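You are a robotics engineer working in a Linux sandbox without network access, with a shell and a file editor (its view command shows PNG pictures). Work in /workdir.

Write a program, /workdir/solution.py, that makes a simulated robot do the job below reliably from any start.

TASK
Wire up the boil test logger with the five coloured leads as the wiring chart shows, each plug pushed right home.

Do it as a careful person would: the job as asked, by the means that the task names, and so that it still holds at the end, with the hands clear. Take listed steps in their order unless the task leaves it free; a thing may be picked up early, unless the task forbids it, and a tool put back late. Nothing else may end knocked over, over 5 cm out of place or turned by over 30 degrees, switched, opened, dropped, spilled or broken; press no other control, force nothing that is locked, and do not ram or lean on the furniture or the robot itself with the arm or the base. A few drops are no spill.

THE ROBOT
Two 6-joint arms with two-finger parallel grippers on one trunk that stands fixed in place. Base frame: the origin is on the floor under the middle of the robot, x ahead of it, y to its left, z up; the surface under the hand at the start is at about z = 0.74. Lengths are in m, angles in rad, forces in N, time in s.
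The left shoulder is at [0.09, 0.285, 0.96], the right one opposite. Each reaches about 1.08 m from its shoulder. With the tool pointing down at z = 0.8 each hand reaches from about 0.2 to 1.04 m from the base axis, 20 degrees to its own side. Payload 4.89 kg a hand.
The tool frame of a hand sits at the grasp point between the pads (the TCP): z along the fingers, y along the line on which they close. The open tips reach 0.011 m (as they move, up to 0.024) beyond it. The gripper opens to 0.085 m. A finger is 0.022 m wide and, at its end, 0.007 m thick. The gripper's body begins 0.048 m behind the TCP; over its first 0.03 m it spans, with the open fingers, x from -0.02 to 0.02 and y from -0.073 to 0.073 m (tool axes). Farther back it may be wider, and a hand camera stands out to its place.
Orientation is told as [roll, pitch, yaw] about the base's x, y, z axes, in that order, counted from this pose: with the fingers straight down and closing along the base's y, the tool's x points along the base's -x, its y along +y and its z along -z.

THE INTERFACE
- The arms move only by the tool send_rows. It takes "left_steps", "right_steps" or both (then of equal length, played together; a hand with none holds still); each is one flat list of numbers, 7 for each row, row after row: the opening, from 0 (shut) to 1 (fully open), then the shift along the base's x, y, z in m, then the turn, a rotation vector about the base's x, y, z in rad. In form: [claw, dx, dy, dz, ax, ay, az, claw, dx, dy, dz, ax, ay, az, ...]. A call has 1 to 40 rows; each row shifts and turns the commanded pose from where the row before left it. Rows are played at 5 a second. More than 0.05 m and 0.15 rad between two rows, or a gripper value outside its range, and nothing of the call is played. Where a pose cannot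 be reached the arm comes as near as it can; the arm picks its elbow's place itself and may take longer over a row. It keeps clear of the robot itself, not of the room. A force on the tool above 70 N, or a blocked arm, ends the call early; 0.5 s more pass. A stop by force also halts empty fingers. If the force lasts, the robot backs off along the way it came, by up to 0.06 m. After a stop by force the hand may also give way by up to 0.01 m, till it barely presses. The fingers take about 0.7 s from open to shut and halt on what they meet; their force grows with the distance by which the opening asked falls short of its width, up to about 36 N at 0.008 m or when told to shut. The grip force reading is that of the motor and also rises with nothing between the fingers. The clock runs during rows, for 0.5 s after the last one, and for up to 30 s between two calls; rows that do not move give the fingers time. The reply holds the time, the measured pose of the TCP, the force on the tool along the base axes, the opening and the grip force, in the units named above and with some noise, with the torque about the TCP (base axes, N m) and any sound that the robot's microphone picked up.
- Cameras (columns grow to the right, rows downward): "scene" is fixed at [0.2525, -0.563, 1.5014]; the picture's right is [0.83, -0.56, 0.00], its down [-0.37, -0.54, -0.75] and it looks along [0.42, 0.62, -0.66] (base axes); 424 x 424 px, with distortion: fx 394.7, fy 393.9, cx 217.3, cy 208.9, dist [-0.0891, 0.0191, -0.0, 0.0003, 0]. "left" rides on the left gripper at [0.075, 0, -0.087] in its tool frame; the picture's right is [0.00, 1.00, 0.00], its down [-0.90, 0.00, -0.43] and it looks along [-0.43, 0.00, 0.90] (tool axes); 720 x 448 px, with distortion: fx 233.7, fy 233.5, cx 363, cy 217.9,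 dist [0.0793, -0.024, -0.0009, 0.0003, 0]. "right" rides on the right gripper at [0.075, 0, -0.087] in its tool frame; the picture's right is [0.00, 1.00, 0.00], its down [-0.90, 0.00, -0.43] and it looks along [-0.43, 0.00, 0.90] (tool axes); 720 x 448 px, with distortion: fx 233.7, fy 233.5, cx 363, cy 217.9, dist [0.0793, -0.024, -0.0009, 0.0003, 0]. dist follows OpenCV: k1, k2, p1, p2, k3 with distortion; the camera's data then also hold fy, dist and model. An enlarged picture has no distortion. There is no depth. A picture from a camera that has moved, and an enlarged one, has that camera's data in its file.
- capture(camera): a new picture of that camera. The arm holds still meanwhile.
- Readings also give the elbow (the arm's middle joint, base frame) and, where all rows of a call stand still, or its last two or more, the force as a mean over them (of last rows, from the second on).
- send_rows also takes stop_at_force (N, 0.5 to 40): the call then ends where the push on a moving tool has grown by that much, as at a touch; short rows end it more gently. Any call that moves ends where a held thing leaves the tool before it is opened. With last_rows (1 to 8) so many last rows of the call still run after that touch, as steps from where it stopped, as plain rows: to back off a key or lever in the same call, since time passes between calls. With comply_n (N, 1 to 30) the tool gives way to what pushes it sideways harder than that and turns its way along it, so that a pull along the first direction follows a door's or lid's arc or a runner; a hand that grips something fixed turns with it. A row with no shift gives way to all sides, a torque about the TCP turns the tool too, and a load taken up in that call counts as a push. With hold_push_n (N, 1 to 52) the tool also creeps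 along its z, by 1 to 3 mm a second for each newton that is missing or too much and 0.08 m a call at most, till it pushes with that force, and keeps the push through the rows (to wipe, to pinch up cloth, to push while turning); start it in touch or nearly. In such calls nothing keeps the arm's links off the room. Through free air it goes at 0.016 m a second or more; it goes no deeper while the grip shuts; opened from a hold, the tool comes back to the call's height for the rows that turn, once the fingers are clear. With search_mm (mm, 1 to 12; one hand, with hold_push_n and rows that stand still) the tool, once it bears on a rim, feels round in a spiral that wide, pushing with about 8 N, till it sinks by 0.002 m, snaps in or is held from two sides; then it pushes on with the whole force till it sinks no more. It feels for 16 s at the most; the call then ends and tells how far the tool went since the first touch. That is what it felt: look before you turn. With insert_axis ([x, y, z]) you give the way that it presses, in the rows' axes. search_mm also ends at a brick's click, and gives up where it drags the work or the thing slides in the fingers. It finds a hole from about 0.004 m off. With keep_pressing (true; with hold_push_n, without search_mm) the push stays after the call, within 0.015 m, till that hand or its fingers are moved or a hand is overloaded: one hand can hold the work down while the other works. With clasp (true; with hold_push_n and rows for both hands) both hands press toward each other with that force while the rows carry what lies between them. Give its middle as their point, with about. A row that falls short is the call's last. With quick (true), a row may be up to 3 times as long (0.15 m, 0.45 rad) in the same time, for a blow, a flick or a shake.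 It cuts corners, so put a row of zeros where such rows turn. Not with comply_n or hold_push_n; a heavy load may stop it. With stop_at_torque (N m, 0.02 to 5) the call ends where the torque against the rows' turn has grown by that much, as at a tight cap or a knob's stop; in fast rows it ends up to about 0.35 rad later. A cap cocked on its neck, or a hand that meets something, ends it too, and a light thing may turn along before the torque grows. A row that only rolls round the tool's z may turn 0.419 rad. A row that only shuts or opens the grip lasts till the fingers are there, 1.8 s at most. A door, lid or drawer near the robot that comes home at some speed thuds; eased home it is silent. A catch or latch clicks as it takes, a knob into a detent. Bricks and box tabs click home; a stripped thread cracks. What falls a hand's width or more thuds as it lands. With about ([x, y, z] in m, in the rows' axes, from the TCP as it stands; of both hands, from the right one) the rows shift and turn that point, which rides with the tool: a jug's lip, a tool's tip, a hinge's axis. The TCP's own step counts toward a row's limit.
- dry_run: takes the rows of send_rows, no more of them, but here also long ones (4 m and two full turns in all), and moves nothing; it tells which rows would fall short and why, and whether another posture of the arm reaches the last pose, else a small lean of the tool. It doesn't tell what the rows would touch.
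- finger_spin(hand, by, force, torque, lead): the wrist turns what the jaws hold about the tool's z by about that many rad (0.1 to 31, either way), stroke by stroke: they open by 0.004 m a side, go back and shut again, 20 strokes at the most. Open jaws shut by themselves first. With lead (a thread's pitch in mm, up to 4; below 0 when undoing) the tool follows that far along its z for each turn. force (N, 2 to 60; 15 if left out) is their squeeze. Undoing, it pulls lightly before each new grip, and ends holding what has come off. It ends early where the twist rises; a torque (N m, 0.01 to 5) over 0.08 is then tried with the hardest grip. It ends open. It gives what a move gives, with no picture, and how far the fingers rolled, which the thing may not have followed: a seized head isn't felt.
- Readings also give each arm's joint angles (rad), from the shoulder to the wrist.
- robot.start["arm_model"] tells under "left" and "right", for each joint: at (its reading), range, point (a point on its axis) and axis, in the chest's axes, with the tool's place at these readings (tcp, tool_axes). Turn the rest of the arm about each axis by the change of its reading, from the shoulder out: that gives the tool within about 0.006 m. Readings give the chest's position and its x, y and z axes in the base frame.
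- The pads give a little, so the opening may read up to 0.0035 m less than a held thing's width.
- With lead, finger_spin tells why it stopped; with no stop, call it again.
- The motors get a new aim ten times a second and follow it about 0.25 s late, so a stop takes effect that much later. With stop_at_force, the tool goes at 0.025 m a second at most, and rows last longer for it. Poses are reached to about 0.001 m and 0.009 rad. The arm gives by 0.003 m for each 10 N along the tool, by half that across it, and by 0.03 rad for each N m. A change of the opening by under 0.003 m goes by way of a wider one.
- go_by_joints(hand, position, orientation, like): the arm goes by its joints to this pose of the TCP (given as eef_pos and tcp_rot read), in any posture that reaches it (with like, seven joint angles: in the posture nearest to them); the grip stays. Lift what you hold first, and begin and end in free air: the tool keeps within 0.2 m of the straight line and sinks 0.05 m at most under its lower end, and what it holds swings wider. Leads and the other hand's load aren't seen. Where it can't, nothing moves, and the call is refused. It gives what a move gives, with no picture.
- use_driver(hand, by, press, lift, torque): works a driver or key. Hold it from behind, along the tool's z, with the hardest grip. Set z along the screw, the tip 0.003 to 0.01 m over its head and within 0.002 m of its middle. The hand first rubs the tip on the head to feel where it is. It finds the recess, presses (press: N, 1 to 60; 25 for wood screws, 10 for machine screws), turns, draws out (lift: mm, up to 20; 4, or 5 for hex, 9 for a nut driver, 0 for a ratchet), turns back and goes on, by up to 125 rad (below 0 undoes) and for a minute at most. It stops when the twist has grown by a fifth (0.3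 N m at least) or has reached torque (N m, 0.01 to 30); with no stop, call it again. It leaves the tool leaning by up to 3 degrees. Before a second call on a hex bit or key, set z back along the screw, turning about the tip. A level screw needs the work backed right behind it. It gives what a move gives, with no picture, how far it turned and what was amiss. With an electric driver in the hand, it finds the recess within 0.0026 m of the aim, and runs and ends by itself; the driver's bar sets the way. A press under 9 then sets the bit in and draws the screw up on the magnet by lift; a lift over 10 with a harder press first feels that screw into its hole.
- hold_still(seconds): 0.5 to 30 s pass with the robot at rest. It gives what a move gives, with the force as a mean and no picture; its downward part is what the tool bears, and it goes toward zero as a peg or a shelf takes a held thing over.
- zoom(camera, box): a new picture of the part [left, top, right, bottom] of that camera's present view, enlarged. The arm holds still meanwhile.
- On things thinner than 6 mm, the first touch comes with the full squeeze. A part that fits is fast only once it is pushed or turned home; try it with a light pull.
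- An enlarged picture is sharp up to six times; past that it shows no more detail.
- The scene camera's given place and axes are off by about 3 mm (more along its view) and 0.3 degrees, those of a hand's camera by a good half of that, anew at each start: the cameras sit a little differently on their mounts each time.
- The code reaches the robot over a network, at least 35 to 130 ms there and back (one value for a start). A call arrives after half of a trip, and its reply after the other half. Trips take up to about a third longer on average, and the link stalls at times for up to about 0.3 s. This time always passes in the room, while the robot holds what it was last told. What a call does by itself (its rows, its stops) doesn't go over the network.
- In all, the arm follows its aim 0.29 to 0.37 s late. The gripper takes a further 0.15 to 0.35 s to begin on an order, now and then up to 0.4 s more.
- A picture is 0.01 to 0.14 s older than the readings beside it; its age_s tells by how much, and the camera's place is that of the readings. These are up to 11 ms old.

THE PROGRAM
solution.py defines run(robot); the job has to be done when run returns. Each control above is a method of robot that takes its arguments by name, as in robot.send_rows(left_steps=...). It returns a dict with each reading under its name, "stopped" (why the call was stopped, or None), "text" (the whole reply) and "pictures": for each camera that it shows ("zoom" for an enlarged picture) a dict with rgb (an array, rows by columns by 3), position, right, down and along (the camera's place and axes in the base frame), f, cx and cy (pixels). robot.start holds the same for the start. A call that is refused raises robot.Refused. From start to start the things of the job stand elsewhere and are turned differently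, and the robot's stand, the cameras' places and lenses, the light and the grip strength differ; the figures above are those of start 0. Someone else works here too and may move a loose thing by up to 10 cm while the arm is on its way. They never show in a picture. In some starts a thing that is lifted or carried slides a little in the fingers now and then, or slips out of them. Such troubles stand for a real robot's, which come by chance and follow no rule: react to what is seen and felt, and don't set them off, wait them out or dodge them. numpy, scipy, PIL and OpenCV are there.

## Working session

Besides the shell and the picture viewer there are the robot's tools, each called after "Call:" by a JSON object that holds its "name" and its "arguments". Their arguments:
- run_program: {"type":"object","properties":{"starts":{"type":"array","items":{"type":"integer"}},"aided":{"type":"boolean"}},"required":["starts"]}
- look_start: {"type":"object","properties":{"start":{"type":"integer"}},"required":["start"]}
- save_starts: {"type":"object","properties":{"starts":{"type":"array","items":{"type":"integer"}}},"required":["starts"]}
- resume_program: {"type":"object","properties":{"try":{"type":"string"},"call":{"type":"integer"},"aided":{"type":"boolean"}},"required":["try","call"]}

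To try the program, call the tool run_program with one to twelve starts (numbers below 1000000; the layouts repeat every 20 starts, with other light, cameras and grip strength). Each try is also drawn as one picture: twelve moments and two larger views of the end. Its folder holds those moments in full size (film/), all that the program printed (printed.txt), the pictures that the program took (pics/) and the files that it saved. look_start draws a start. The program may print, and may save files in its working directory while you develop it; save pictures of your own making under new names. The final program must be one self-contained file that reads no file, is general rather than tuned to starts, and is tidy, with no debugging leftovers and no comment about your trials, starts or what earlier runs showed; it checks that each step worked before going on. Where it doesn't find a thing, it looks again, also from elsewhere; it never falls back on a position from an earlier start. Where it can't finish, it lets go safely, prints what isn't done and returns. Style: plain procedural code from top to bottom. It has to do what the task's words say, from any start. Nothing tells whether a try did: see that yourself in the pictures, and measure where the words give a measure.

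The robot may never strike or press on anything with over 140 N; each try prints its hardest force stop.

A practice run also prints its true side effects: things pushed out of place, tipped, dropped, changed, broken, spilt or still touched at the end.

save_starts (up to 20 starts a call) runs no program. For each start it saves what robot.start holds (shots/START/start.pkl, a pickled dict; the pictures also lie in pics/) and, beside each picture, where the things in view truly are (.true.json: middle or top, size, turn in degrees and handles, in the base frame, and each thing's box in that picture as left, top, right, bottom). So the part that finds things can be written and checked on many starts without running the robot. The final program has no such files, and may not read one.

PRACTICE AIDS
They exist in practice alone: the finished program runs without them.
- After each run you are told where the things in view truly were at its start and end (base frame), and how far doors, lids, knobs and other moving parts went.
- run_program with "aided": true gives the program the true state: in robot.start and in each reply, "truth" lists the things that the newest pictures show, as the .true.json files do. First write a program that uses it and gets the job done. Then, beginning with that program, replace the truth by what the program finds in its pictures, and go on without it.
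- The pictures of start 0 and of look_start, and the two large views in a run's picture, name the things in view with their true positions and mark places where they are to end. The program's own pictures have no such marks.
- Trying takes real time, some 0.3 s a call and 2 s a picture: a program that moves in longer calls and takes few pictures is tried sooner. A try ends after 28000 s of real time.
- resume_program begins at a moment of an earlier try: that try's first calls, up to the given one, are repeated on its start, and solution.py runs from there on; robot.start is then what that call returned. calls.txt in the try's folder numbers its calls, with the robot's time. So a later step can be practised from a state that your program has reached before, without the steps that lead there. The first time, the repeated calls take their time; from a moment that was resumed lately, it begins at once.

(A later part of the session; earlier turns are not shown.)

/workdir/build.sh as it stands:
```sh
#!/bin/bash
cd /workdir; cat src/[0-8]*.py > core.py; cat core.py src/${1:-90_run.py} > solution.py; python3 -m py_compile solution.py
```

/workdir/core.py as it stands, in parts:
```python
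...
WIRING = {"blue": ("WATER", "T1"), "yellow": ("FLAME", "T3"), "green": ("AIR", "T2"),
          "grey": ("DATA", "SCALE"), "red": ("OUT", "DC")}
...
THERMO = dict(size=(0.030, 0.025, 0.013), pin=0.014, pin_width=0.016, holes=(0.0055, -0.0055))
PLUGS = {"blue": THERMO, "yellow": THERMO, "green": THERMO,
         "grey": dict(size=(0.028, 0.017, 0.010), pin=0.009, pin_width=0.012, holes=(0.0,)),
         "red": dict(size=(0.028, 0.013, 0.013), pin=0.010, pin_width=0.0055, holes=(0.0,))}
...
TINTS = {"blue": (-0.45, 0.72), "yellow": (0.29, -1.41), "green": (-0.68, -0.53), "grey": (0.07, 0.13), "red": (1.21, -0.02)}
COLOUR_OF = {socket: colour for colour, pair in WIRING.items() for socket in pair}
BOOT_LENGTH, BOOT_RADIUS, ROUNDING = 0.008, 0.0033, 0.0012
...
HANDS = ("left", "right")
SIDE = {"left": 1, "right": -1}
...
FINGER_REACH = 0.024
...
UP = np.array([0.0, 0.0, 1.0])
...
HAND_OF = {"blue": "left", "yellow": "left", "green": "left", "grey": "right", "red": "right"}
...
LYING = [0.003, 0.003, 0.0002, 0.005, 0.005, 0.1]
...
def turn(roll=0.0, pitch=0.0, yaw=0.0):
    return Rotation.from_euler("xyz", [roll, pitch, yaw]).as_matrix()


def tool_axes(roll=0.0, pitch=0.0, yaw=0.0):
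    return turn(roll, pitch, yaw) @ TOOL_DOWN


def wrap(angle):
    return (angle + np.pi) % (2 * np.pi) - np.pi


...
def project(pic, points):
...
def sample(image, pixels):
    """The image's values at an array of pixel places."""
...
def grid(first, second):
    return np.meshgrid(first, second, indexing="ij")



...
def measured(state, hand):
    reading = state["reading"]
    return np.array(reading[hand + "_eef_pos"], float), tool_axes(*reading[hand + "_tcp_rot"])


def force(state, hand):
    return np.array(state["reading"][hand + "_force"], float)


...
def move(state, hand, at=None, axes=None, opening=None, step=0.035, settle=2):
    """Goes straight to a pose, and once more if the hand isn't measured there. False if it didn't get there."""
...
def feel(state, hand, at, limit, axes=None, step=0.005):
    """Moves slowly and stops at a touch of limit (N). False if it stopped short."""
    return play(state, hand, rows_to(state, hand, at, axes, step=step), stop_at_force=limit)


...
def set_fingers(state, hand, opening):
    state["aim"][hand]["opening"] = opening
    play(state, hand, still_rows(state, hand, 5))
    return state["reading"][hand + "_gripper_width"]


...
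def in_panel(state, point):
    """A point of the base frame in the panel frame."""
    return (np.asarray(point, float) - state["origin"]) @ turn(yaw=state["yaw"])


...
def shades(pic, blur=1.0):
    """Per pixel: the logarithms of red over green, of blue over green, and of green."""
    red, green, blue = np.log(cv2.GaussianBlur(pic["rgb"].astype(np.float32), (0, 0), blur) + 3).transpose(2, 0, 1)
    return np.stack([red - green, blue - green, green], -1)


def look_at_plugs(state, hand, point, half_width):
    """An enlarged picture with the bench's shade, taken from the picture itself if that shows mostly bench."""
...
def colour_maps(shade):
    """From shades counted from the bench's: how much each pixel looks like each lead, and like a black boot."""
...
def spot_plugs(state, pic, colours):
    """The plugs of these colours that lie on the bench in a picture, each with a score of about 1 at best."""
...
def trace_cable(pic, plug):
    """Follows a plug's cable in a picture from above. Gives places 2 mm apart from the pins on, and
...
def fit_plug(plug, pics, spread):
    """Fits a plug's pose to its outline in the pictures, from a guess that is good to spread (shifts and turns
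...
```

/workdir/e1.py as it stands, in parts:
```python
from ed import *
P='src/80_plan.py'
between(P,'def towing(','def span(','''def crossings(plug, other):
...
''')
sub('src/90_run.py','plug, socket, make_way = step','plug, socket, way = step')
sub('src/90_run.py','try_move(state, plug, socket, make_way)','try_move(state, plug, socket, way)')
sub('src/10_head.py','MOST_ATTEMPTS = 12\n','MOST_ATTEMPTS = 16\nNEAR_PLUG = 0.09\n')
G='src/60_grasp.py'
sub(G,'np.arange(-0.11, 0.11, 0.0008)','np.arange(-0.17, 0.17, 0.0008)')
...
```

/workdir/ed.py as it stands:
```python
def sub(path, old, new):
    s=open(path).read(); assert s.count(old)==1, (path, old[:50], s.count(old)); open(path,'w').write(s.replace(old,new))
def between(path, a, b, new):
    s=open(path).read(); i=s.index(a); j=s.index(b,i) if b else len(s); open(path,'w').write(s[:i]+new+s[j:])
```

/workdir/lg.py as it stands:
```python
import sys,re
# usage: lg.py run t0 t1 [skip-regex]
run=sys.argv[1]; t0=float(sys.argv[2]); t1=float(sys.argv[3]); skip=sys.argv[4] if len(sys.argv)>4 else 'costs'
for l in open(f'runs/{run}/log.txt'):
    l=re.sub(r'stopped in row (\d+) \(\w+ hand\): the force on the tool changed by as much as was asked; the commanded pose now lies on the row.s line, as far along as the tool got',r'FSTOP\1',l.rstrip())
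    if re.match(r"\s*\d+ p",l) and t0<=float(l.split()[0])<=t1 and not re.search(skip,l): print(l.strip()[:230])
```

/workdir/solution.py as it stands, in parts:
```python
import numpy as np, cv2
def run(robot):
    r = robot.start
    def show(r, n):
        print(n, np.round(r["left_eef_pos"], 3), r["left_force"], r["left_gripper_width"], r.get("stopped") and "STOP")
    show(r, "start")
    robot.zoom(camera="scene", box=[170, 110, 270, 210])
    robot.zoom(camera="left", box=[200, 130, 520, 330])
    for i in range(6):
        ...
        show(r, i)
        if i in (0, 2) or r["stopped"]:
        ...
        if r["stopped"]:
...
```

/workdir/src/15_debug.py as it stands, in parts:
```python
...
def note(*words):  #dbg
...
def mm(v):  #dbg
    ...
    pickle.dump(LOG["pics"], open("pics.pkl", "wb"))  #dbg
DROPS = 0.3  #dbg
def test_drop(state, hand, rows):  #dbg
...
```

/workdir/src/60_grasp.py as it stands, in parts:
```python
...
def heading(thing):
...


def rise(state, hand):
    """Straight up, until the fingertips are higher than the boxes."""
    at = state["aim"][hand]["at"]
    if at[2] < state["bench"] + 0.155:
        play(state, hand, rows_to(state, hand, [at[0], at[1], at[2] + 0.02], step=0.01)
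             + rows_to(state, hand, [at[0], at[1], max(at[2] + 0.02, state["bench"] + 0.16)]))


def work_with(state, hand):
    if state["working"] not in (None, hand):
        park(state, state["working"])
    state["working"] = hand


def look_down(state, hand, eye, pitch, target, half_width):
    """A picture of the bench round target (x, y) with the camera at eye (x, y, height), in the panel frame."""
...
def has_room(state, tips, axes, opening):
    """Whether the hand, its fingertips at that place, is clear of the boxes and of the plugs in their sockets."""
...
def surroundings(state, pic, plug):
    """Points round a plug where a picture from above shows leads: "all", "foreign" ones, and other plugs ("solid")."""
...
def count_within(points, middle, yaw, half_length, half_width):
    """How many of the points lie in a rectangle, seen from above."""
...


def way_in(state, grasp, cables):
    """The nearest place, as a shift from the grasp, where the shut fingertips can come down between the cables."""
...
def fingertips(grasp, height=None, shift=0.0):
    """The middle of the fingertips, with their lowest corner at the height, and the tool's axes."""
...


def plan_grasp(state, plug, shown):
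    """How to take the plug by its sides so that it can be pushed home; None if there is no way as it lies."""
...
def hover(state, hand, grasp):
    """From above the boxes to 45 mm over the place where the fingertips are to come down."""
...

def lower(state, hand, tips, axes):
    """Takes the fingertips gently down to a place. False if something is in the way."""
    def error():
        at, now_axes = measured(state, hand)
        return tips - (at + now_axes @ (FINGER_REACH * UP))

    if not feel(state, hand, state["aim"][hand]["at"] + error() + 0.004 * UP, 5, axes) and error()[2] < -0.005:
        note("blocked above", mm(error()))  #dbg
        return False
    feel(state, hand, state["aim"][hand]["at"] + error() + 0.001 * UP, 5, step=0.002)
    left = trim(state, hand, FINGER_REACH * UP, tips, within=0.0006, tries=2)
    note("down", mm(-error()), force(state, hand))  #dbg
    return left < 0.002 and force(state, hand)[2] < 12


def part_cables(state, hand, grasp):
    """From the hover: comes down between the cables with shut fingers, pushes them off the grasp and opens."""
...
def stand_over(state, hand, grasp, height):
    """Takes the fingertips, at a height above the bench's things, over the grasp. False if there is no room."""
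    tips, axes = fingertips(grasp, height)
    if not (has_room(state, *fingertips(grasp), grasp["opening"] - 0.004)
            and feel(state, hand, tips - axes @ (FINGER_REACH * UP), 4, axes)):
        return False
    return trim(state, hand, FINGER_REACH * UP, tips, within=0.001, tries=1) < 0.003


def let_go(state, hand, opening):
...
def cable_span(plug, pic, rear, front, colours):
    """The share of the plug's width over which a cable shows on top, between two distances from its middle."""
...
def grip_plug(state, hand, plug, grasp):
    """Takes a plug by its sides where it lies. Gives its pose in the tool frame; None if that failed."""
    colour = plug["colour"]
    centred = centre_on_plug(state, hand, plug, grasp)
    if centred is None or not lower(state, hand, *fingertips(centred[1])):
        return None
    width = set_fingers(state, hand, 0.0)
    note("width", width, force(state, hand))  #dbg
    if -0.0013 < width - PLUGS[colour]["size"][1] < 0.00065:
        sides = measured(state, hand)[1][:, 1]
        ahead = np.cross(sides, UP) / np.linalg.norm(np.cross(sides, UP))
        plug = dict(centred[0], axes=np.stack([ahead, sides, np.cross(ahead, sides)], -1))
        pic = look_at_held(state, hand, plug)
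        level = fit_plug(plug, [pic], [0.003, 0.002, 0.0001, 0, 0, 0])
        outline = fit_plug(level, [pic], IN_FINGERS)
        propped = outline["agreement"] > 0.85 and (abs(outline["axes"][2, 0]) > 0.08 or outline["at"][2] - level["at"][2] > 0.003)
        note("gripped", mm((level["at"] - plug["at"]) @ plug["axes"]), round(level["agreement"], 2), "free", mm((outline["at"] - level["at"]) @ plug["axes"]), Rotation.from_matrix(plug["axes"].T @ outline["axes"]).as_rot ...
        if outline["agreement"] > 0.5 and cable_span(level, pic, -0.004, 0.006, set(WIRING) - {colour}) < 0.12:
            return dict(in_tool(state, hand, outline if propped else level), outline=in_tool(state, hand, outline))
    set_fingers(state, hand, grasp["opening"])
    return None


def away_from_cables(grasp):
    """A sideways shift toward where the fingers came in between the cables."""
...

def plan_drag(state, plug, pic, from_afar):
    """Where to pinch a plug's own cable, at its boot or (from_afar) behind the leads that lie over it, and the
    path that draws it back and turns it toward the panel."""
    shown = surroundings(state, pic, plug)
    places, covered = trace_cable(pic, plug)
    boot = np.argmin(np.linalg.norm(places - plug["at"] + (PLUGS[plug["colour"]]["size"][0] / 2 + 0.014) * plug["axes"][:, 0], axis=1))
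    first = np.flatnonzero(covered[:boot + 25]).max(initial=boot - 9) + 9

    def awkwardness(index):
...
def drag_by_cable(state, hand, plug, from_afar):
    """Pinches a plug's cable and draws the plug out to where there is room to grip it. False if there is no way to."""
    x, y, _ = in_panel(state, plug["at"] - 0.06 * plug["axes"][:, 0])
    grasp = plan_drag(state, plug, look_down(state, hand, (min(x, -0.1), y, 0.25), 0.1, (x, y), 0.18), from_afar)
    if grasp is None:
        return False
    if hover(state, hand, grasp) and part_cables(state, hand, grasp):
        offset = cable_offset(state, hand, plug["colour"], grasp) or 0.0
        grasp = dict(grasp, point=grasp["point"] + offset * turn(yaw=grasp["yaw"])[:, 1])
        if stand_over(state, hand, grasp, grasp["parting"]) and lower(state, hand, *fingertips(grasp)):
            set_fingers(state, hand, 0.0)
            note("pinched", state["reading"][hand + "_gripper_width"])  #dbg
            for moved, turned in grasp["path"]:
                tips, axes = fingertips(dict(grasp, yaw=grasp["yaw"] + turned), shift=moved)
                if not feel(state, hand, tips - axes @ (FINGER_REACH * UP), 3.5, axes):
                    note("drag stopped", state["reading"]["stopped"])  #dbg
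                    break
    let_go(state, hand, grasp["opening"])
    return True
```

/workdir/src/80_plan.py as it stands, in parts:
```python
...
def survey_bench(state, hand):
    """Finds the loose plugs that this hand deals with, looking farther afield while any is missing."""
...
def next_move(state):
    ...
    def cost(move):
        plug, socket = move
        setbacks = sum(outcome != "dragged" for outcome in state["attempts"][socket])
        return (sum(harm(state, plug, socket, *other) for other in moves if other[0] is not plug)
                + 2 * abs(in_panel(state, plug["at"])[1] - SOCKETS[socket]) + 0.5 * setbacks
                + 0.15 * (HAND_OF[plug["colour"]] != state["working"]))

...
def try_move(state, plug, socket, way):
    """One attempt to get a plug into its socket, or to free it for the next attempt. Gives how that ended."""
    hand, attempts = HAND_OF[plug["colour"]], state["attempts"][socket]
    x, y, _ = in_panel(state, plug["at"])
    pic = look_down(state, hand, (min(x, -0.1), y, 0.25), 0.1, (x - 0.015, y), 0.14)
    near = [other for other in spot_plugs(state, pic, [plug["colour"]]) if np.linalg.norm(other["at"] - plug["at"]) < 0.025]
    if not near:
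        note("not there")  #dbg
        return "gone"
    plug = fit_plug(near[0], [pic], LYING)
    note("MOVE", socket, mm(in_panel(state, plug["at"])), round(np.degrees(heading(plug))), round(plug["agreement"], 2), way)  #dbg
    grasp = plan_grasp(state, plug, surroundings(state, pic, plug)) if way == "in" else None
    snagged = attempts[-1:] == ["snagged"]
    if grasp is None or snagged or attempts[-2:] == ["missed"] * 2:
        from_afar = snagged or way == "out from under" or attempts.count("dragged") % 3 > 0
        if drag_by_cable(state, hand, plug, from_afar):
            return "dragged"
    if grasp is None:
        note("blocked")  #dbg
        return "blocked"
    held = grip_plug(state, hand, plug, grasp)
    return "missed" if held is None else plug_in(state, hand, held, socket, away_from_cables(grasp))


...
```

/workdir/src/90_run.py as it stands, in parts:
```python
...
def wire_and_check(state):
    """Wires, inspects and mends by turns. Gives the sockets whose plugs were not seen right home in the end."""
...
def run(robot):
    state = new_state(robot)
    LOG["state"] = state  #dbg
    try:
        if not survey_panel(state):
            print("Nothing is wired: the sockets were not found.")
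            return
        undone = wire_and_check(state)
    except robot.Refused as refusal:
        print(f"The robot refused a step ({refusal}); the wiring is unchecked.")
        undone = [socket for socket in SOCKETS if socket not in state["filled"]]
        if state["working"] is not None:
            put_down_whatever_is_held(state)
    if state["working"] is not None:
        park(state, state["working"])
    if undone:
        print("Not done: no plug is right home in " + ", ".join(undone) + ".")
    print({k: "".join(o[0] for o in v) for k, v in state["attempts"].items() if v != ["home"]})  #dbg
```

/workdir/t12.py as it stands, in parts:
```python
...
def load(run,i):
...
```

View /workdir/v/a.png

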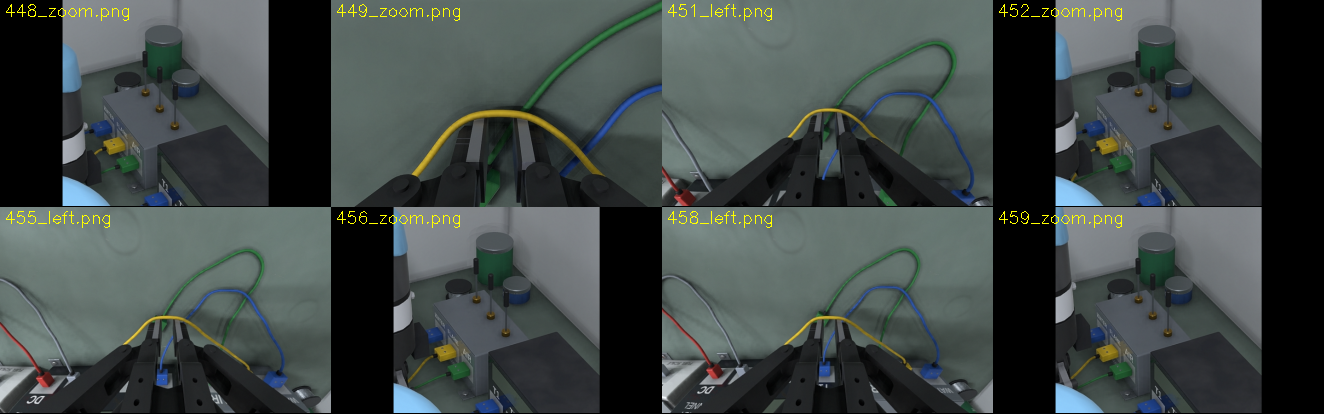

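```bash
cd /workdir && sed -i 's/^DROPS = 0.3 /DROPS = 0.0 /' src/15_debug.py && ./build.sh && cat > t17.py <<'E'
from t12 import *
import re
from multiprocessing import Pool
core.note=lambda *w: None
def plain(plug,pic):
    along, across = grid(np.linspace(-0.007, 0.007, 15), np.linspace(-0.008, 0.008, 17))
    pts = plug["at"] + np.stack([along, across, 0*along + 0.0065], -1) @ plug["axes"].T
    s=(sample(shades(pic,1.5),project(pic,pts))-pic['bench'])[...,:2]@np.array(TINTS[plug['colour']])
    return s.min()/np.median(s)
def job(a):
    run,i,sock,x,y=a; col=COLOUR_OF[sock]
    if col=='red': return None
    st,p=load(run,i); c=spot_plugs(st,p,[col])
    if not c: return None
    f=min(c,key=lambda f:np.hypot(*(in_panel(st,f['at'])[:2]-[x/1e3,y/1e3])))
    flat=fit_plug(f,[p],LYING); _,w,h=PLUGS[col]['size']
    e=fit_plug(dict(f,at=f['at']+(w-h)/2*UP,axes=f['axes']@turn(np.pi/2)),[p],[0.003,0.0002,0.003,0.005,0.1,0.005])
    return run[-3:],i,sock,round(flat['agreement'],2),round(e['agreement'],2),round(plain(flat,p),2) if col!='grey' else 0
J=[]
for f in sorted(glob.glob('runs/01[67]*/log.txt')):
    for l in open(f):
        m=re.search(r'p(\d+) MOVE (\w+) \[(.*?), (.*?),',l)
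        if m: J.append((f.split('/')[1],int(m[1]),m[2],float(m[3]),float(m[4])))
cv2.setNumThreads(1)
R=[r for r in Pool(4).map(job,J) if r]
pickle.dump(R,open('data/t17.pkl','wb'))
print(len(R)); print(sorted(R,key=lambda r:r[3]-r[4])[:12]); print(sorted(R,key=lambda r:-r[5])[:14])
E
nproc; time python3 t17.py 2>&1 | sed 's/np.float[0-9]*//g'
```

```text
2
235
[('171', 64, 'WATER', (0.44), (0.99), (0.0)), ('196', 180, 'WATER', (0.43), (0.55), (0.05)), ('185', 112, 'WATER', (0.49), (0.54), (0.1)), ('185', 137, 'WATER', (0.5), (0.54), (0.09)), ('191', 86, 'FLAME', (0.53), (0.57), (-0.05)), ('180', 37, 'WATER', (0.51), (0.54), (0.08)), ('184', 66, 'WATER', (0.5), (0.53), (0.09)), ('185', 122, 'WATER', (0.51), (0.54), (0.09)), ('185', 162, 'WATER', (0.5), (0.53), (0.09)), ('196', 185, 'T2', (0.53), (0.56), (0.97)), ('185', 102, 'WATER', (0.51), (0.53), (0.09)), ('185', 132, 'WATER', (0.52), (0.54), (0.1))]
[('196', 185, 'T2', (0.53), (0.56), (0.97)), ('196', 206, 'T2', (0.74), (0.53), (0.97)), ('196', 201, 'T2', (0.62), (0.56), (0.96)), ('185', 92, 'WATER', (0.52), (0.53), (0.1)), ('185', 107, 'WATER', (0.5), (0.51), (0.1)), ('185', 112, 'WATER', (0.49), (0.54), (0.1)), ('185', 132, 'WATER', (0.52), (0.54), (0.1)), ('185', 157, 'WATER', (0.51), (0.53), (0.1)), ('184', 66, 'WATER', (0.5), (0.53), (0.09)), ('185', 97, 'WATER', (0.52), (0.51), (0.09)), ('185', 102, 'WATER', (0.51), (0.53), (0.09)), ('185', 117, 'WATER', (0.53), (0.53), (0.09)), ('185', 122, 'WATER', (0.51), (0.54), (0.09)), ('185', 127, 'WATER', (0.52), (0.52), (0.09))]
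real	4m17.626s
user	5m35.379s
sys	0m11.545s
```

```bash
cd /workdir && cat > e2.py <<'E'
from ed import *
G='src/60_grasp.py'; P='src/80_plan.py'
between(G,'def rise(','def work_with','''def rise(state, hand):
    """Up until the fingertips are higher than the boxes, giving way to a lead that clings to the fingers."""
    aim = state["aim"][hand]
    for _ in range(5):
        if aim["at"][2] > state["bench"] + 0.14 or feel(state, hand, [*aim["at"][:2], state["bench"] + 0.16], 3):
            return
        pull = force(state, hand) * [1, 1, 0]
        note("CLINGS", force(state, hand), mm(in_panel(state, aim["at"])))  #dbg
        slack = aim["at"] + 0.025 * pull / (np.linalg.norm(pull) + 1e-6)
        if has_room(state, slack + aim["axes"] @ (FINGER_REACH * UP), aim["axes"], aim["opening"]):
            feel(state, hand, slack, 5)


''')
sub(G,'''        if outline["agreement"] > 0.5 and cable_span(level, pic, -0.004, 0.006, set(WIRING) - {colour}) < 0.12:
''','''        pinched_lead = cable_span(level, pic, -0.004, 0.006, set(WIRING) - {colour}) > 0.12
        if outline["agreement"] > 0.5 and not pinched_lead and not on_its_back(level, pic):
''')
s=open(G).read(); i=s.index('def plan_drag('); open(G,'w').write(s[:i].rstrip('\n')+'\n')
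open('src/65_free.py','w').write('''

# ---------------------------------------------------------------- freeing a plug that can't be gripped as it lies

def plan_drag(state, plug, pic, from_afar):
    """Where to pinch a plug's own cable, at its boot or (from_afar) behind the leads that lie over it, and the
    path that draws it back, away from a neighbour, and turns it toward the panel."""
    shown = surroundings(state, pic, plug)
    places, covered = trace_cable(pic, plug)
    behind_boot = plug["at"] - (PLUGS[plug["colour"]]["size"][0] / 2 + 0.014) * plug["axes"][:, 0]
    boot = np.argmin(np.linalg.norm(places - behind_boot, axis=1))
    uncovered = np.flatnonzero(covered[:boot + 25]).max(initial=boot - 9) + 9
    left = turn(yaw=heading(plug))[:, 1]
    neighbours = [count_within(shown["solid"], plug["at"] + 0.02 * side * left, heading(plug), 0.015, 0.015) for side in (1, -1)]
    asides = [0.035 * np.sign(neighbours[1] - neighbours[0]) * left] if max(neighbours) > 5 and not from_afar else []

    def awkwardness(index):
        crowded = (np.linalg.norm((shown["foreign"] - places[index])[:, :2], axis=1) < 0.013).sum() > 4
        return from_afar and crowded, from_afar and index < uncovered, covered[index - 6:index + 7].any()

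    for index, lean in itertools.product(sorted(range(boot, len(places) - 4, 3), key=awkwardness), (0.0, 0.15)):
        tangent = places[index - 4] - places[index + 4]
        yaw = np.arctan2(tangent[1], tangent[0])
        swing = np.clip(wrap(state["yaw"] - yaw), -1.6, 1.6) * (index < boot + 15)
        grasp = dict(point=places[index], yaw=state["yaw"] + wrap(2 * (yaw + swing / 2 - state["yaw"])) / 2 - swing / 2,
                     lean=lean, opening=0.014, parting=state["bench"] + 0.014,
                     height=state["bench"] + (0.003 if index <= boot + 3 and not lean else 0.001))
        grasp["entry"] = way_in(state, grasp, shown["foreign"])
        if grasp["entry"] is None or count_within(shown["solid"], places[index], yaw, 0.012, 0.017) > 5:
            continue
        back = -0.055 * turn(yaw=yaw + swing / 2 if abs(swing) < 1.6 else state["yaw"])[:, 0]
        for aside in asides + [away_from_cables(grasp)]:
            grasp["path"] = [(share * (back + aside) + lift * UP, share * swing)
                             for share, lift in ((0.0, 0.004), (0.5, 0.005), (1.0, 0.005), (1.0, 0.002))]
            if all(has_room(state, *fingertips(dict(grasp, yaw=grasp["yaw"] + turned), shift=moved - 0.005 * UP), 0.016)
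                   for moved, turned in grasp["path"]):
                note("drag", "afar" if from_afar else "near", 2 * (index - boot), lean, mm(grasp["entry"]), mm(back + aside), round(swing, 2), neighbours)  #dbg
                return grasp
    return None


def cable_offset(state, hand, colour, grasp):
    """How far to the side of the grasp a cable of this colour runs in under the fingertips; 0 if none shows."""
    pic = look_at_plugs(state, hand, grasp["point"], 0.05)
    along, across = grid(np.linspace(-0.014, -0.005, 10), np.linspace(-0.014, 0.014, 57))
    points = np.stack([along, across, 0 * along], -1) @ turn(yaw=grasp["yaw"]).T + np.r_[grasp["point"][:2], state["bench"] + 0.004]
    found = colour_maps(sample(shades(pic, 2.0), project(pic, points)) - pic["bench"])[colour] > 0.5
    note("cable offset", found.sum(), mm(np.median(across[found])) if found.any() else None)  #dbg
    return np.median(across[found]) if found.sum() > 15 else 0.0


def drag_by_cable(state, hand, plug, from_afar):
    """Pinches a plug's cable and draws the plug out to where there is room to grip it. False if there is no way to."""
    x, y, _ = in_panel(state, plug["at"] - 0.06 * plug["axes"][:, 0])
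    grasp = plan_drag(state, plug, look_down(state, hand, (min(x, -0.1), y, 0.25), 0.1, (x, y), 0.18), from_afar)
    if grasp is None:
        return False
    if hover(state, hand, grasp) and part_cables(state, hand, grasp):
        grasp["point"] = grasp["point"] + cable_offset(state, hand, plug["colour"], grasp) * turn(yaw=grasp["yaw"])[:, 1]
        if stand_over(state, hand, grasp, grasp["parting"]) and lower(state, hand, *fingertips(grasp)):
            set_fingers(state, hand, 0.0)
            note("pinched", state["reading"][hand + "_gripper_width"])  #dbg
            for moved, turned in grasp["path"]:
                if not feel_with_tips(state, hand, *fingertips(dict(grasp, yaw=grasp["yaw"] + turned), shift=moved), 3.5):
                    note("drag stopped", state["reading"]["stopped"])  #dbg
                    break
            # Going back over the plug slackens any lead that the fingers have drawn along.
            set_fingers(state, hand, grasp["opening"])
            feel(state, hand, state["aim"][hand]["at"] + 0.015 * UP, 3.5)
            feel_with_tips(state, hand, *fingertips(grasp, state["bench"] + 0.03), 3.5)
    let_go(state, hand, grasp["opening"])
    return True


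def on_its_edge(plug, pic):
    """The pose of a plug that was taken to lie flat, if the picture shows it standing on its edge; else None."""
    _, width, height = PLUGS[plug["colour"]]["size"]
    guess = dict(plug, at=plug["at"] + (width - height) / 2 * UP, axes=plug["axes"] @ turn(roll=np.pi / 2))
    standing = fit_plug(guess, [pic], [0.003, 0.0002, 0.003, 0.005, 0.1, 0.005])
    return standing if width > height and standing["agreement"] > max(0.75, plug["agreement"] + 0.2) else None


def roll_over(state, hand, plug, shown, sense):
    """Pinches a plug's boot and rolls the plug by a quarter turn about its axis. False if there is no room to."""
    frame = turn(yaw=heading(plug))
    boot = plug["at"] - (PLUGS[plug["colour"]]["size"][0] / 2 + 0.0135) * frame[:, 0]

    def pose(roll, height):
        axes = frame @ tool_axes(roll=sense * roll)
        return np.r_[boot[:2], state["bench"] + height] + 0.0025 * axes[:, 2], axes

    pinch, rolled = pose(-0.25, boot[2] - state["bench"]), pose(1.05, 0.022)
    if (abs(wrap(heading(plug) - state["yaw"])) > 1.0 or count_within(shown["foreign"], boot, heading(plug), 0.014, 0.016) > 4
            or not (has_room(state, *pinch, 0.014) and has_room(state, *rolled, 0.014))):
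        return False
    at = pinch[0] - pinch[1] @ (FINGER_REACH * UP)
    move(state, hand, at + 0.13 * UP, pinch[1], 0.013, settle=3)
    if move(state, hand, at + 0.04 * UP, step=0.025) and lower(state, hand, *pinch):
        width = set_fingers(state, hand, 0.0)
        note("roll", sense, width)  #dbg
        if width > BOOT_RADIUS:
            for roll, height in ((-0.25, 0.022), (0.2, 0.022), (0.6, 0.022), (1.05, 0.022), (1.05, 0.012)):
                if not feel_with_tips(state, hand, *pose(roll, height), 3):
                    note("roll stopped", roll, height, mm(measured(state, hand)[0] + measured(state, hand)[1] @ (FINGER_REACH * UP) - state["bench"] * UP)[2], force(state, hand))  #dbg
                    break
        set_fingers(state, hand, 0.013)
        feel(state, hand, state["aim"][hand]["at"] - 0.025 * state["aim"][hand]["axes"][:, 2], 3)
    let_go(state, hand, 0.013)
    return True
''')
sub(G,'''def lower(state, hand, tips, axes):''','''def feel_with_tips(state, hand, tips, axes, limit):
    return feel(state, hand, tips - axes @ (FINGER_REACH * UP), limit, axes)


def lower(state, hand, tips, axes):''')
sub(G,'''    if not (has_room(state, *fingertips(grasp), grasp["opening"] - 0.004)
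            and feel(state, hand, tips - axes @ (FINGER_REACH * UP), 4, axes)):
        return False''','''    if not (has_room(state, *fingertips(grasp, shift=0.003 * UP), grasp["opening"] - 0.004) and feel_with_tips(state, hand, tips, axes, 4)):
        note("no room to stand over")  #dbg
        return False''')
open('src/55_fit.py','a').write('''

def on_its_back(plug, pic):
    """Whether a thermocouple plug, which fits only one way up, shows its plain underside instead of its two screws."""
    along, across = grid(np.linspace(-0.007, 0.007, 15), np.linspace(-0.008, 0.008, 17))
    top = plug["at"] + np.stack([along, across, 0 * along + THERMO["size"][2] / 2], -1) @ plug["axes"].T
    tint = (sample(shades(pic, 1.5), project(pic, top)) - pic["bench"])[..., :2] @ TINTS[plug["colour"]]
    return PLUGS[plug["colour"]] is THERMO and tint.min() > 0.7 * np.median(tint) > 0
''')
between(P,'''    grasp = plan_grasp(state, plug, surroundings''','''    if grasp is None:
        note("blocked")''','''    standing = on_its_edge(plug, pic) if plug["agreement"] < 0.7 else None
    plug = standing or plug
    shown = surroundings(state, pic, plug)
    upright = standing is None and not on_its_back(plug, pic)
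    note("STANDING" if standing else "ON ITS BACK") if not upright else 0  #dbg
    # If a first roll from its edge puts it on its back, it is rolled the other way from then on.
    sense = SIDE[hand] * (1 if standing and "rolled" not in attempts else -1)
    if not upright and attempts[-4:] != ["rolled"] * 4 and roll_over(state, hand, plug, shown, sense):
        return "rolled"
    grasp = plan_grasp(state, plug, shown) if upright and way == "in" else None
    snagged = attempts[-1:] == ["snagged"]
    if grasp is None or snagged or attempts[-2:] == ["missed"] * 2:
        from_afar = snagged or way == "out from under" or (attempts.count("dragged") % 2 == 1 and x > -0.18)
        if drag_by_cable(state, hand, plug, from_afar):
            return "dragged"
''')
sub(P,'''        setbacks = sum(outcome != "dragged" for outcome in state["attempts"][socket])
''','''        attempts = state["attempts"][socket]
        setbacks = len(attempts) - min(attempts.count("dragged") + attempts.count("rolled"), 2)
''')
open('src/15_debug.py','a').write('''FLIPS = True  #dbg
def test_flips(state):  #dbg
    for hand in HANDS:  #dbg
        survey_bench(state, hand)  #dbg
    for colour, pick, count, sense in (("green", max, 2, 1), ("yellow", min, 1, -1), ("grey", min, 2, 1)):  #dbg
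        hand = HAND_OF[colour]  #dbg
        plug = pick(state["loose"][colour], key=lambda p: p["at"][1])  #dbg
        for _ in range(count):  #dbg
            x, y, _ = in_panel(state, plug["at"])  #dbg
            pic = look_down(state, hand, (min(x, -0.1), y, 0.25), 0.1, (x - 0.015, y), 0.14)  #dbg
            plug = fit_plug(min(spot_plugs(state, pic, [colour]), key=lambda p: np.linalg.norm(p["at"] - plug["at"])), [pic], LYING)  #dbg
            standing = on_its_edge(plug, pic)  #dbg
            plug = standing or plug  #dbg
            note("TEST FLIP", colour, bool(standing), round(plug["agreement"], 2))  #dbg
            note("->", roll_over(state, hand, plug, surroundings(state, pic, plug), sense))  #dbg
''')
sub('src/90_run.py','''        undone = wire_and_check(state)
    except''','''        test_flips(state) if FLIPS else 0  #dbg
        undone = wire_and_check(state)
    except''')
E
python3 e2.py && ./build.sh && grep -n "plug\[\"axes\"\]" src/60_grasp.py | head -5
```

```text
67:    local = (points - plug["at"]) @ plug["axes"]
69:    body = body_gap(plug["colour"], plug["at"], plug["axes"], pic, project(pic, points)) < 0.0015
188:    return dict(plug, at=(plug["at"] - at) @ axes, axes=axes.T @ plug["axes"])
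192:    return look_at_plugs(state, hand, plug["at"] + 0.008 * plug["axes"][:, 0], 0.05)
199:    points = plug["at"] + np.stack([along, across, 0 * along + height / 2], -1) @ plug["axes"].T
```

Call:
{"name": "run_program", "arguments": {"starts": [203,208,212]}}

```text
start 203: the program ran to its end; ended at 959 s after 496 calls; force stops 0; side effects: none; picture: runs/019_start203/film.png
truly, at the start (base frame, m): green lead middle [0.525, 0.361, 0.743]; green plug middle [0.649, 0.369, 0.746], turned -100.0 degrees; green plug middle [0.638, 0.31, 0.746], turned -100.0 degrees; blue lead middle [0.501, 0.179, 0.743]; blue plug middle [0.602, 0.25, 0.746], turned -69.0 degrees; blue plug middle [0.624, 0.193, 0.746], turned -69.0 degrees; yellow lead middle [0.562, 0.057, 0.743]; yellow plug middle [0.674, 0.109, 0.746], turned -79.0 degrees; yellow plug middle [0.685, 0.05, 0.746], turned -79.0 degrees; grey lead middle [0.577, -0.09, 0.742]; grey plug middle [0.677, -0.103, 0.745], turned -88.0 degrees; grey plug middle [0.679, -0.163, 0.745], turned -88.0 degrees; red lead middle [0.467, -0.175, 0.743]; red plug middle [0.574, -0.118, 0.746], turned -76.0 degrees; red plug middle [0.588, -0.176, 0.746], turned -76.0 degrees
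truly, at the end (base frame, m): green lead middle [0.616, 0.217, 0.758]; green plug middle [0.728, 0.295, 0.78], turned -90.0 degrees; green plug middle [0.728, 0.135, 0.78], turned -90.0 degrees; blue lead middle [0.622, 0.294, 0.76]; blue plug middle [0.728, 0.405, 0.78], turned -90.0 degrees; blue plug middle [0.728, 0.19, 0.78], turned -90.0 degrees; yellow lead middle [0.631, 0.214, 0.765]; yellow plug middle [0.728, 0.35, 0.78], turned -90.0 degrees; yellow plug middle [0.728, 0.08, 0.78], turned -90.0 degrees; grey lead middle [0.624, -0.039, 0.758]; grey plug middle [0.726, 0.025, 0.78], turned -90.0 degrees; grey plug middle [0.726, -0.145, 0.78], turned -90.0 degrees; red lead middle [0.626, -0.148, 0.76]; red plug middle [0.727, -0.03, 0.78], turned -90.0 degrees; red plug middle [0.727, -0.265, 0.78], turned -90.0 degrees
{}

start 208: the program ran to its end; ended at 1034 s after 507 calls; force stops 0; side effects: none; picture: runs/019_start208/film.png
truly, at the start (base frame, m): green lead middle [0.525, 0.421, 0.743]; green plug middle [0.639, 0.374, 0.746], turned -126.0 degrees; green plug middle [0.604, 0.326, 0.746], turned -126.0 degrees; blue lead middle [0.57, 0.275, 0.743]; blue plug middle [0.691, 0.3, 0.746], turned -93.0 degrees; blue plug middle [0.688, 0.24, 0.746], turned -93.0 degrees; yellow lead middle [0.563, 0.132, 0.743]; yellow plug middle [0.686, 0.127, 0.746], turned -107.0 degrees; yellow plug middle [0.669, 0.069, 0.746], turned -107.0 degrees; grey lead middle [0.629, -0.068, 0.742]; grey plug middle [0.75, -0.077, 0.745], turned -108.0 degrees; grey plug middle [0.731, -0.134, 0.745], turned -108.0 degrees; red lead middle [0.472, -0.135, 0.743]; red plug middle [0.592, -0.116, 0.746], turned -96.0 degrees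; red plug middle [0.586, -0.176, 0.746], turned -96.0 degrees
truly, at the end (base frame, m): green lead middle [0.666, 0.214, 0.758]; green plug middle [0.778, 0.295, 0.78], turned -90.0 degrees; green plug middle [0.778, 0.135, 0.78], turned -90.0 degrees; blue lead middle [0.672, 0.299, 0.76]; blue plug middle [0.778, 0.405, 0.78], turned -90.0 degrees; blue plug middle [0.778, 0.19, 0.78], turned -90.0 degrees; yellow lead middle [0.682, 0.215, 0.763]; yellow plug middle [0.778, 0.35, 0.78], turned -90.0 degrees; yellow plug middle [0.778, 0.08, 0.78], turned -90.0 degrees; grey lead middle [0.667, -0.058, 0.76]; grey plug middle [0.776, 0.025, 0.78], turned -90.0 degrees; grey plug middle [0.777, -0.145, 0.78], turned -90.0 degrees; red lead middle [0.676, -0.149, 0.76]; red plug middle [0.777, -0.03, 0.78], turned -90.0 degrees; red plug middle [0.777, -0.265, 0.78], turned -90.0 degrees
{}

start 212: the program ran to its end; ended at 890 s after 450 calls; force stops 0; side effects: none; picture: runs/019_start212/film.png
truly, at the start (base frame, m): green lead middle [0.609, 0.321, 0.743]; green plug middle [0.72, 0.374, 0.746], turned -79.0 degrees; green plug middle [0.732, 0.316, 0.746], turned -79.0 degrees; blue lead middle [0.579, 0.164, 0.743]; blue plug middle [0.677, 0.239, 0.746], turned -67.0 degrees; blue plug middle [0.701, 0.184, 0.746], turned -67.0 degrees; yellow lead middle [0.54, 0.018, 0.743]; yellow plug middle [0.653, 0.068, 0.746], turned -80.0 degrees; yellow plug middle [0.663, 0.009, 0.746], turned -80.0 degrees; grey lead middle [0.611, -0.103, 0.742]; grey plug middle [0.707, -0.065, 0.745], turned -59.0 degrees; grey plug middle [0.737, -0.116, 0.745], turned -59.0 degrees; red lead middle [0.475, -0.137, 0.743]; red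 plug middle [0.597, -0.134, 0.746], turned -103.0 degrees; red plug middle [0.583, -0.192, 0.746], turned -103.0 degrees
truly, at the end (base frame, m): green lead middle [0.666, 0.219, 0.758]; green plug middle [0.778, 0.295, 0.78], turned -90.0 degrees; green plug middle [0.778, 0.135, 0.78], turned -90.0 degrees; blue lead middle [0.672, 0.295, 0.76]; blue plug middle [0.778, 0.405, 0.78], turned -90.0 degrees; blue plug middle [0.778, 0.19, 0.78], turned -90.0 degrees; yellow lead middle [0.681, 0.215, 0.765]; yellow plug middle [0.778, 0.35, 0.78], turned -90.0 degrees; yellow plug middle [0.778, 0.08, 0.78], turned -90.0 degrees; grey lead middle [0.673, -0.038, 0.76]; grey plug middle [0.776, 0.025, 0.78], turned -90.0 degrees; grey plug middle [0.776, -0.145, 0.78], turned -90.0 degrees; red lead middle [0.676, -0.149, 0.761]; red plug middle [0.777, -0.03, 0.78], turned -90.0 degrees; red plug middle [0.777, -0.265, 0.78], turned -90.0 degrees
{}
```

```bash
cd /workdir && for r in 203 208 212; do python3 lg.py 019_start$r 0 400 | grep "FLIP\|roll\|->\|STAND\|BACK\|CLING\|blocked\|off" | cut -c1-110 | awk '{printf "%s | ", $0} END {print ""}'; done
```

```text
80 p4 TEST FLIP green False 0.66 | 93 p4 roll 1 0.0069 | 101 p4 roll stopped 1.05 0.012 15.6 [-0.6  0.   0.2] | 111 p4 -> True | 114 p5 TEST FLIP green False 0.69 | 128 p5 roll 1 0.0063 | 134 p5 roll stopped 1.05 0.022 19.5 [-0.2  0.2 -0.4] | 145 p5 -> True | 148 p6 TEST FLIP yellow False 0.55 | 160 p6 roll -1 0.0068 | 167 p6 roll stopped 1.05 0.012 15.9 [-0.3 -0.7  0.9] | 178 p6 -> True | 185 p7 TEST FLIP grey False 0.99 | 191 p7 off [5.0, 2.9, 2.1] [-0.006 -0.002  0.002] [ 0.652 -0.159  0.806] | 200 p7 roll 1 0.0068 | 218 p7 -> True | 221 p8 TEST FLIP grey False 0.97 | 235 p8 roll 1 0.0068 | 253 p8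 -> True | 
86 p4 TEST FLIP green False 0.78 | 99 p4 roll 1 0.0063 | 100 p4 roll stopped -0.25 0.022 10.1 [ 0.8 -1.1  0.7] | 112 p4 -> True | 114 p5 TEST FLIP green False 0.85 | 130 p5 roll 1 0.0066 | 138 p5 roll stopped 1.05 0.012 18.3 [-0.2  0.4  0.3] | 149 p5 -> True | 153 p6 TEST FLIP yellow False 0.77 | 167 p6 roll -1 0.0069 | 175 p6 roll stopped 1.05 0.012 19.5 [0.1 0.2 1.9] | 186 p6 -> True | 194 p7 TEST FLIP grey False 0.95 | 208 p7 roll 1 0.0067 | 228 p7 -> True | 231 p8 TEST FLIP grey False 0.81 | 246 p8 roll 1 0.0067 | 266 p8 -> True | 
82 p4 TEST FLIP green False 0.74 | 96 p4 roll 1 0.0066 | 103 p4 roll stopped 1.05 0.012 15.7 [0.2 0.5 1.5] | 114 p4 -> True | 118 p5 TEST FLIP green False 0.92 | 131 p5 roll 1 0.0069 | 139 p5 roll stopped 1.05 0.012 21.2 [-0.4 -0.2  0.6] | 150 p5 -> True | 153 p6 TEST FLIP yellow False 0.93 | 166 p6 roll -1 0.0067 | 174 p6 roll stopped 1.05 0.012 15.9 [0.2 1.3 1.9] | 185 p6 -> True | 193 p7 TEST FLIP grey False 0.82 | 193 p7 -> False | 196 p8 TEST FLIP grey False 0.75 | 196 p8 -> False | 
```

```bash
cd /workdir && ls && wc -l src/*.py && cat build.sh && ls runs | tail -20
```

```text
__pycache__
build.sh
cam.py
core.py
data
e1.py
e2.py
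ed.py
lg.py
lib0.py
mont.py
pics
pv.py
runs
shots
solution.py
src
src_r011
src_r015
start0
surv.py
t1.py
t10.py
t11.py
t12.py
t13.py
t14.py
t15.py
t16.py
t17.py
t2.py
t3.py
t4.py
t5.py
t6.py
t7.py
t8.py
t9.py
v
   58 src/10_head.py
   38 src/15_debug.py
   74 src/20_geom.py
  116 src/30_arm.py
  162 src/40_panel.py
   90 src/50_plugs.py
   25 src/52_cables.py
   82 src/55_fit.py
  254 src/60_grasp.py
  109 src/65_free.py
  154 src/70_insert.py
  183 src/80_plan.py
   60 src/90_run.py
   77 src/91_aided.py
   16 src/92_collect.py
 1498 total
#!/bin/bash
cd /workdir; cat src/[0-8]*.py > core.py; cat core.py src/${1:-90_run.py} > solution.py; python3 -m py_compile solution.py
015_start174
015_start175
015_start177
015_start178
016_start164
016_start171
017_start180
017_start181
017_start183
017_start184
017_start185
017_start190
017_start191
017_start192
017_start196
017_start199
018_start190
019_start203
019_start208
019_start212
```

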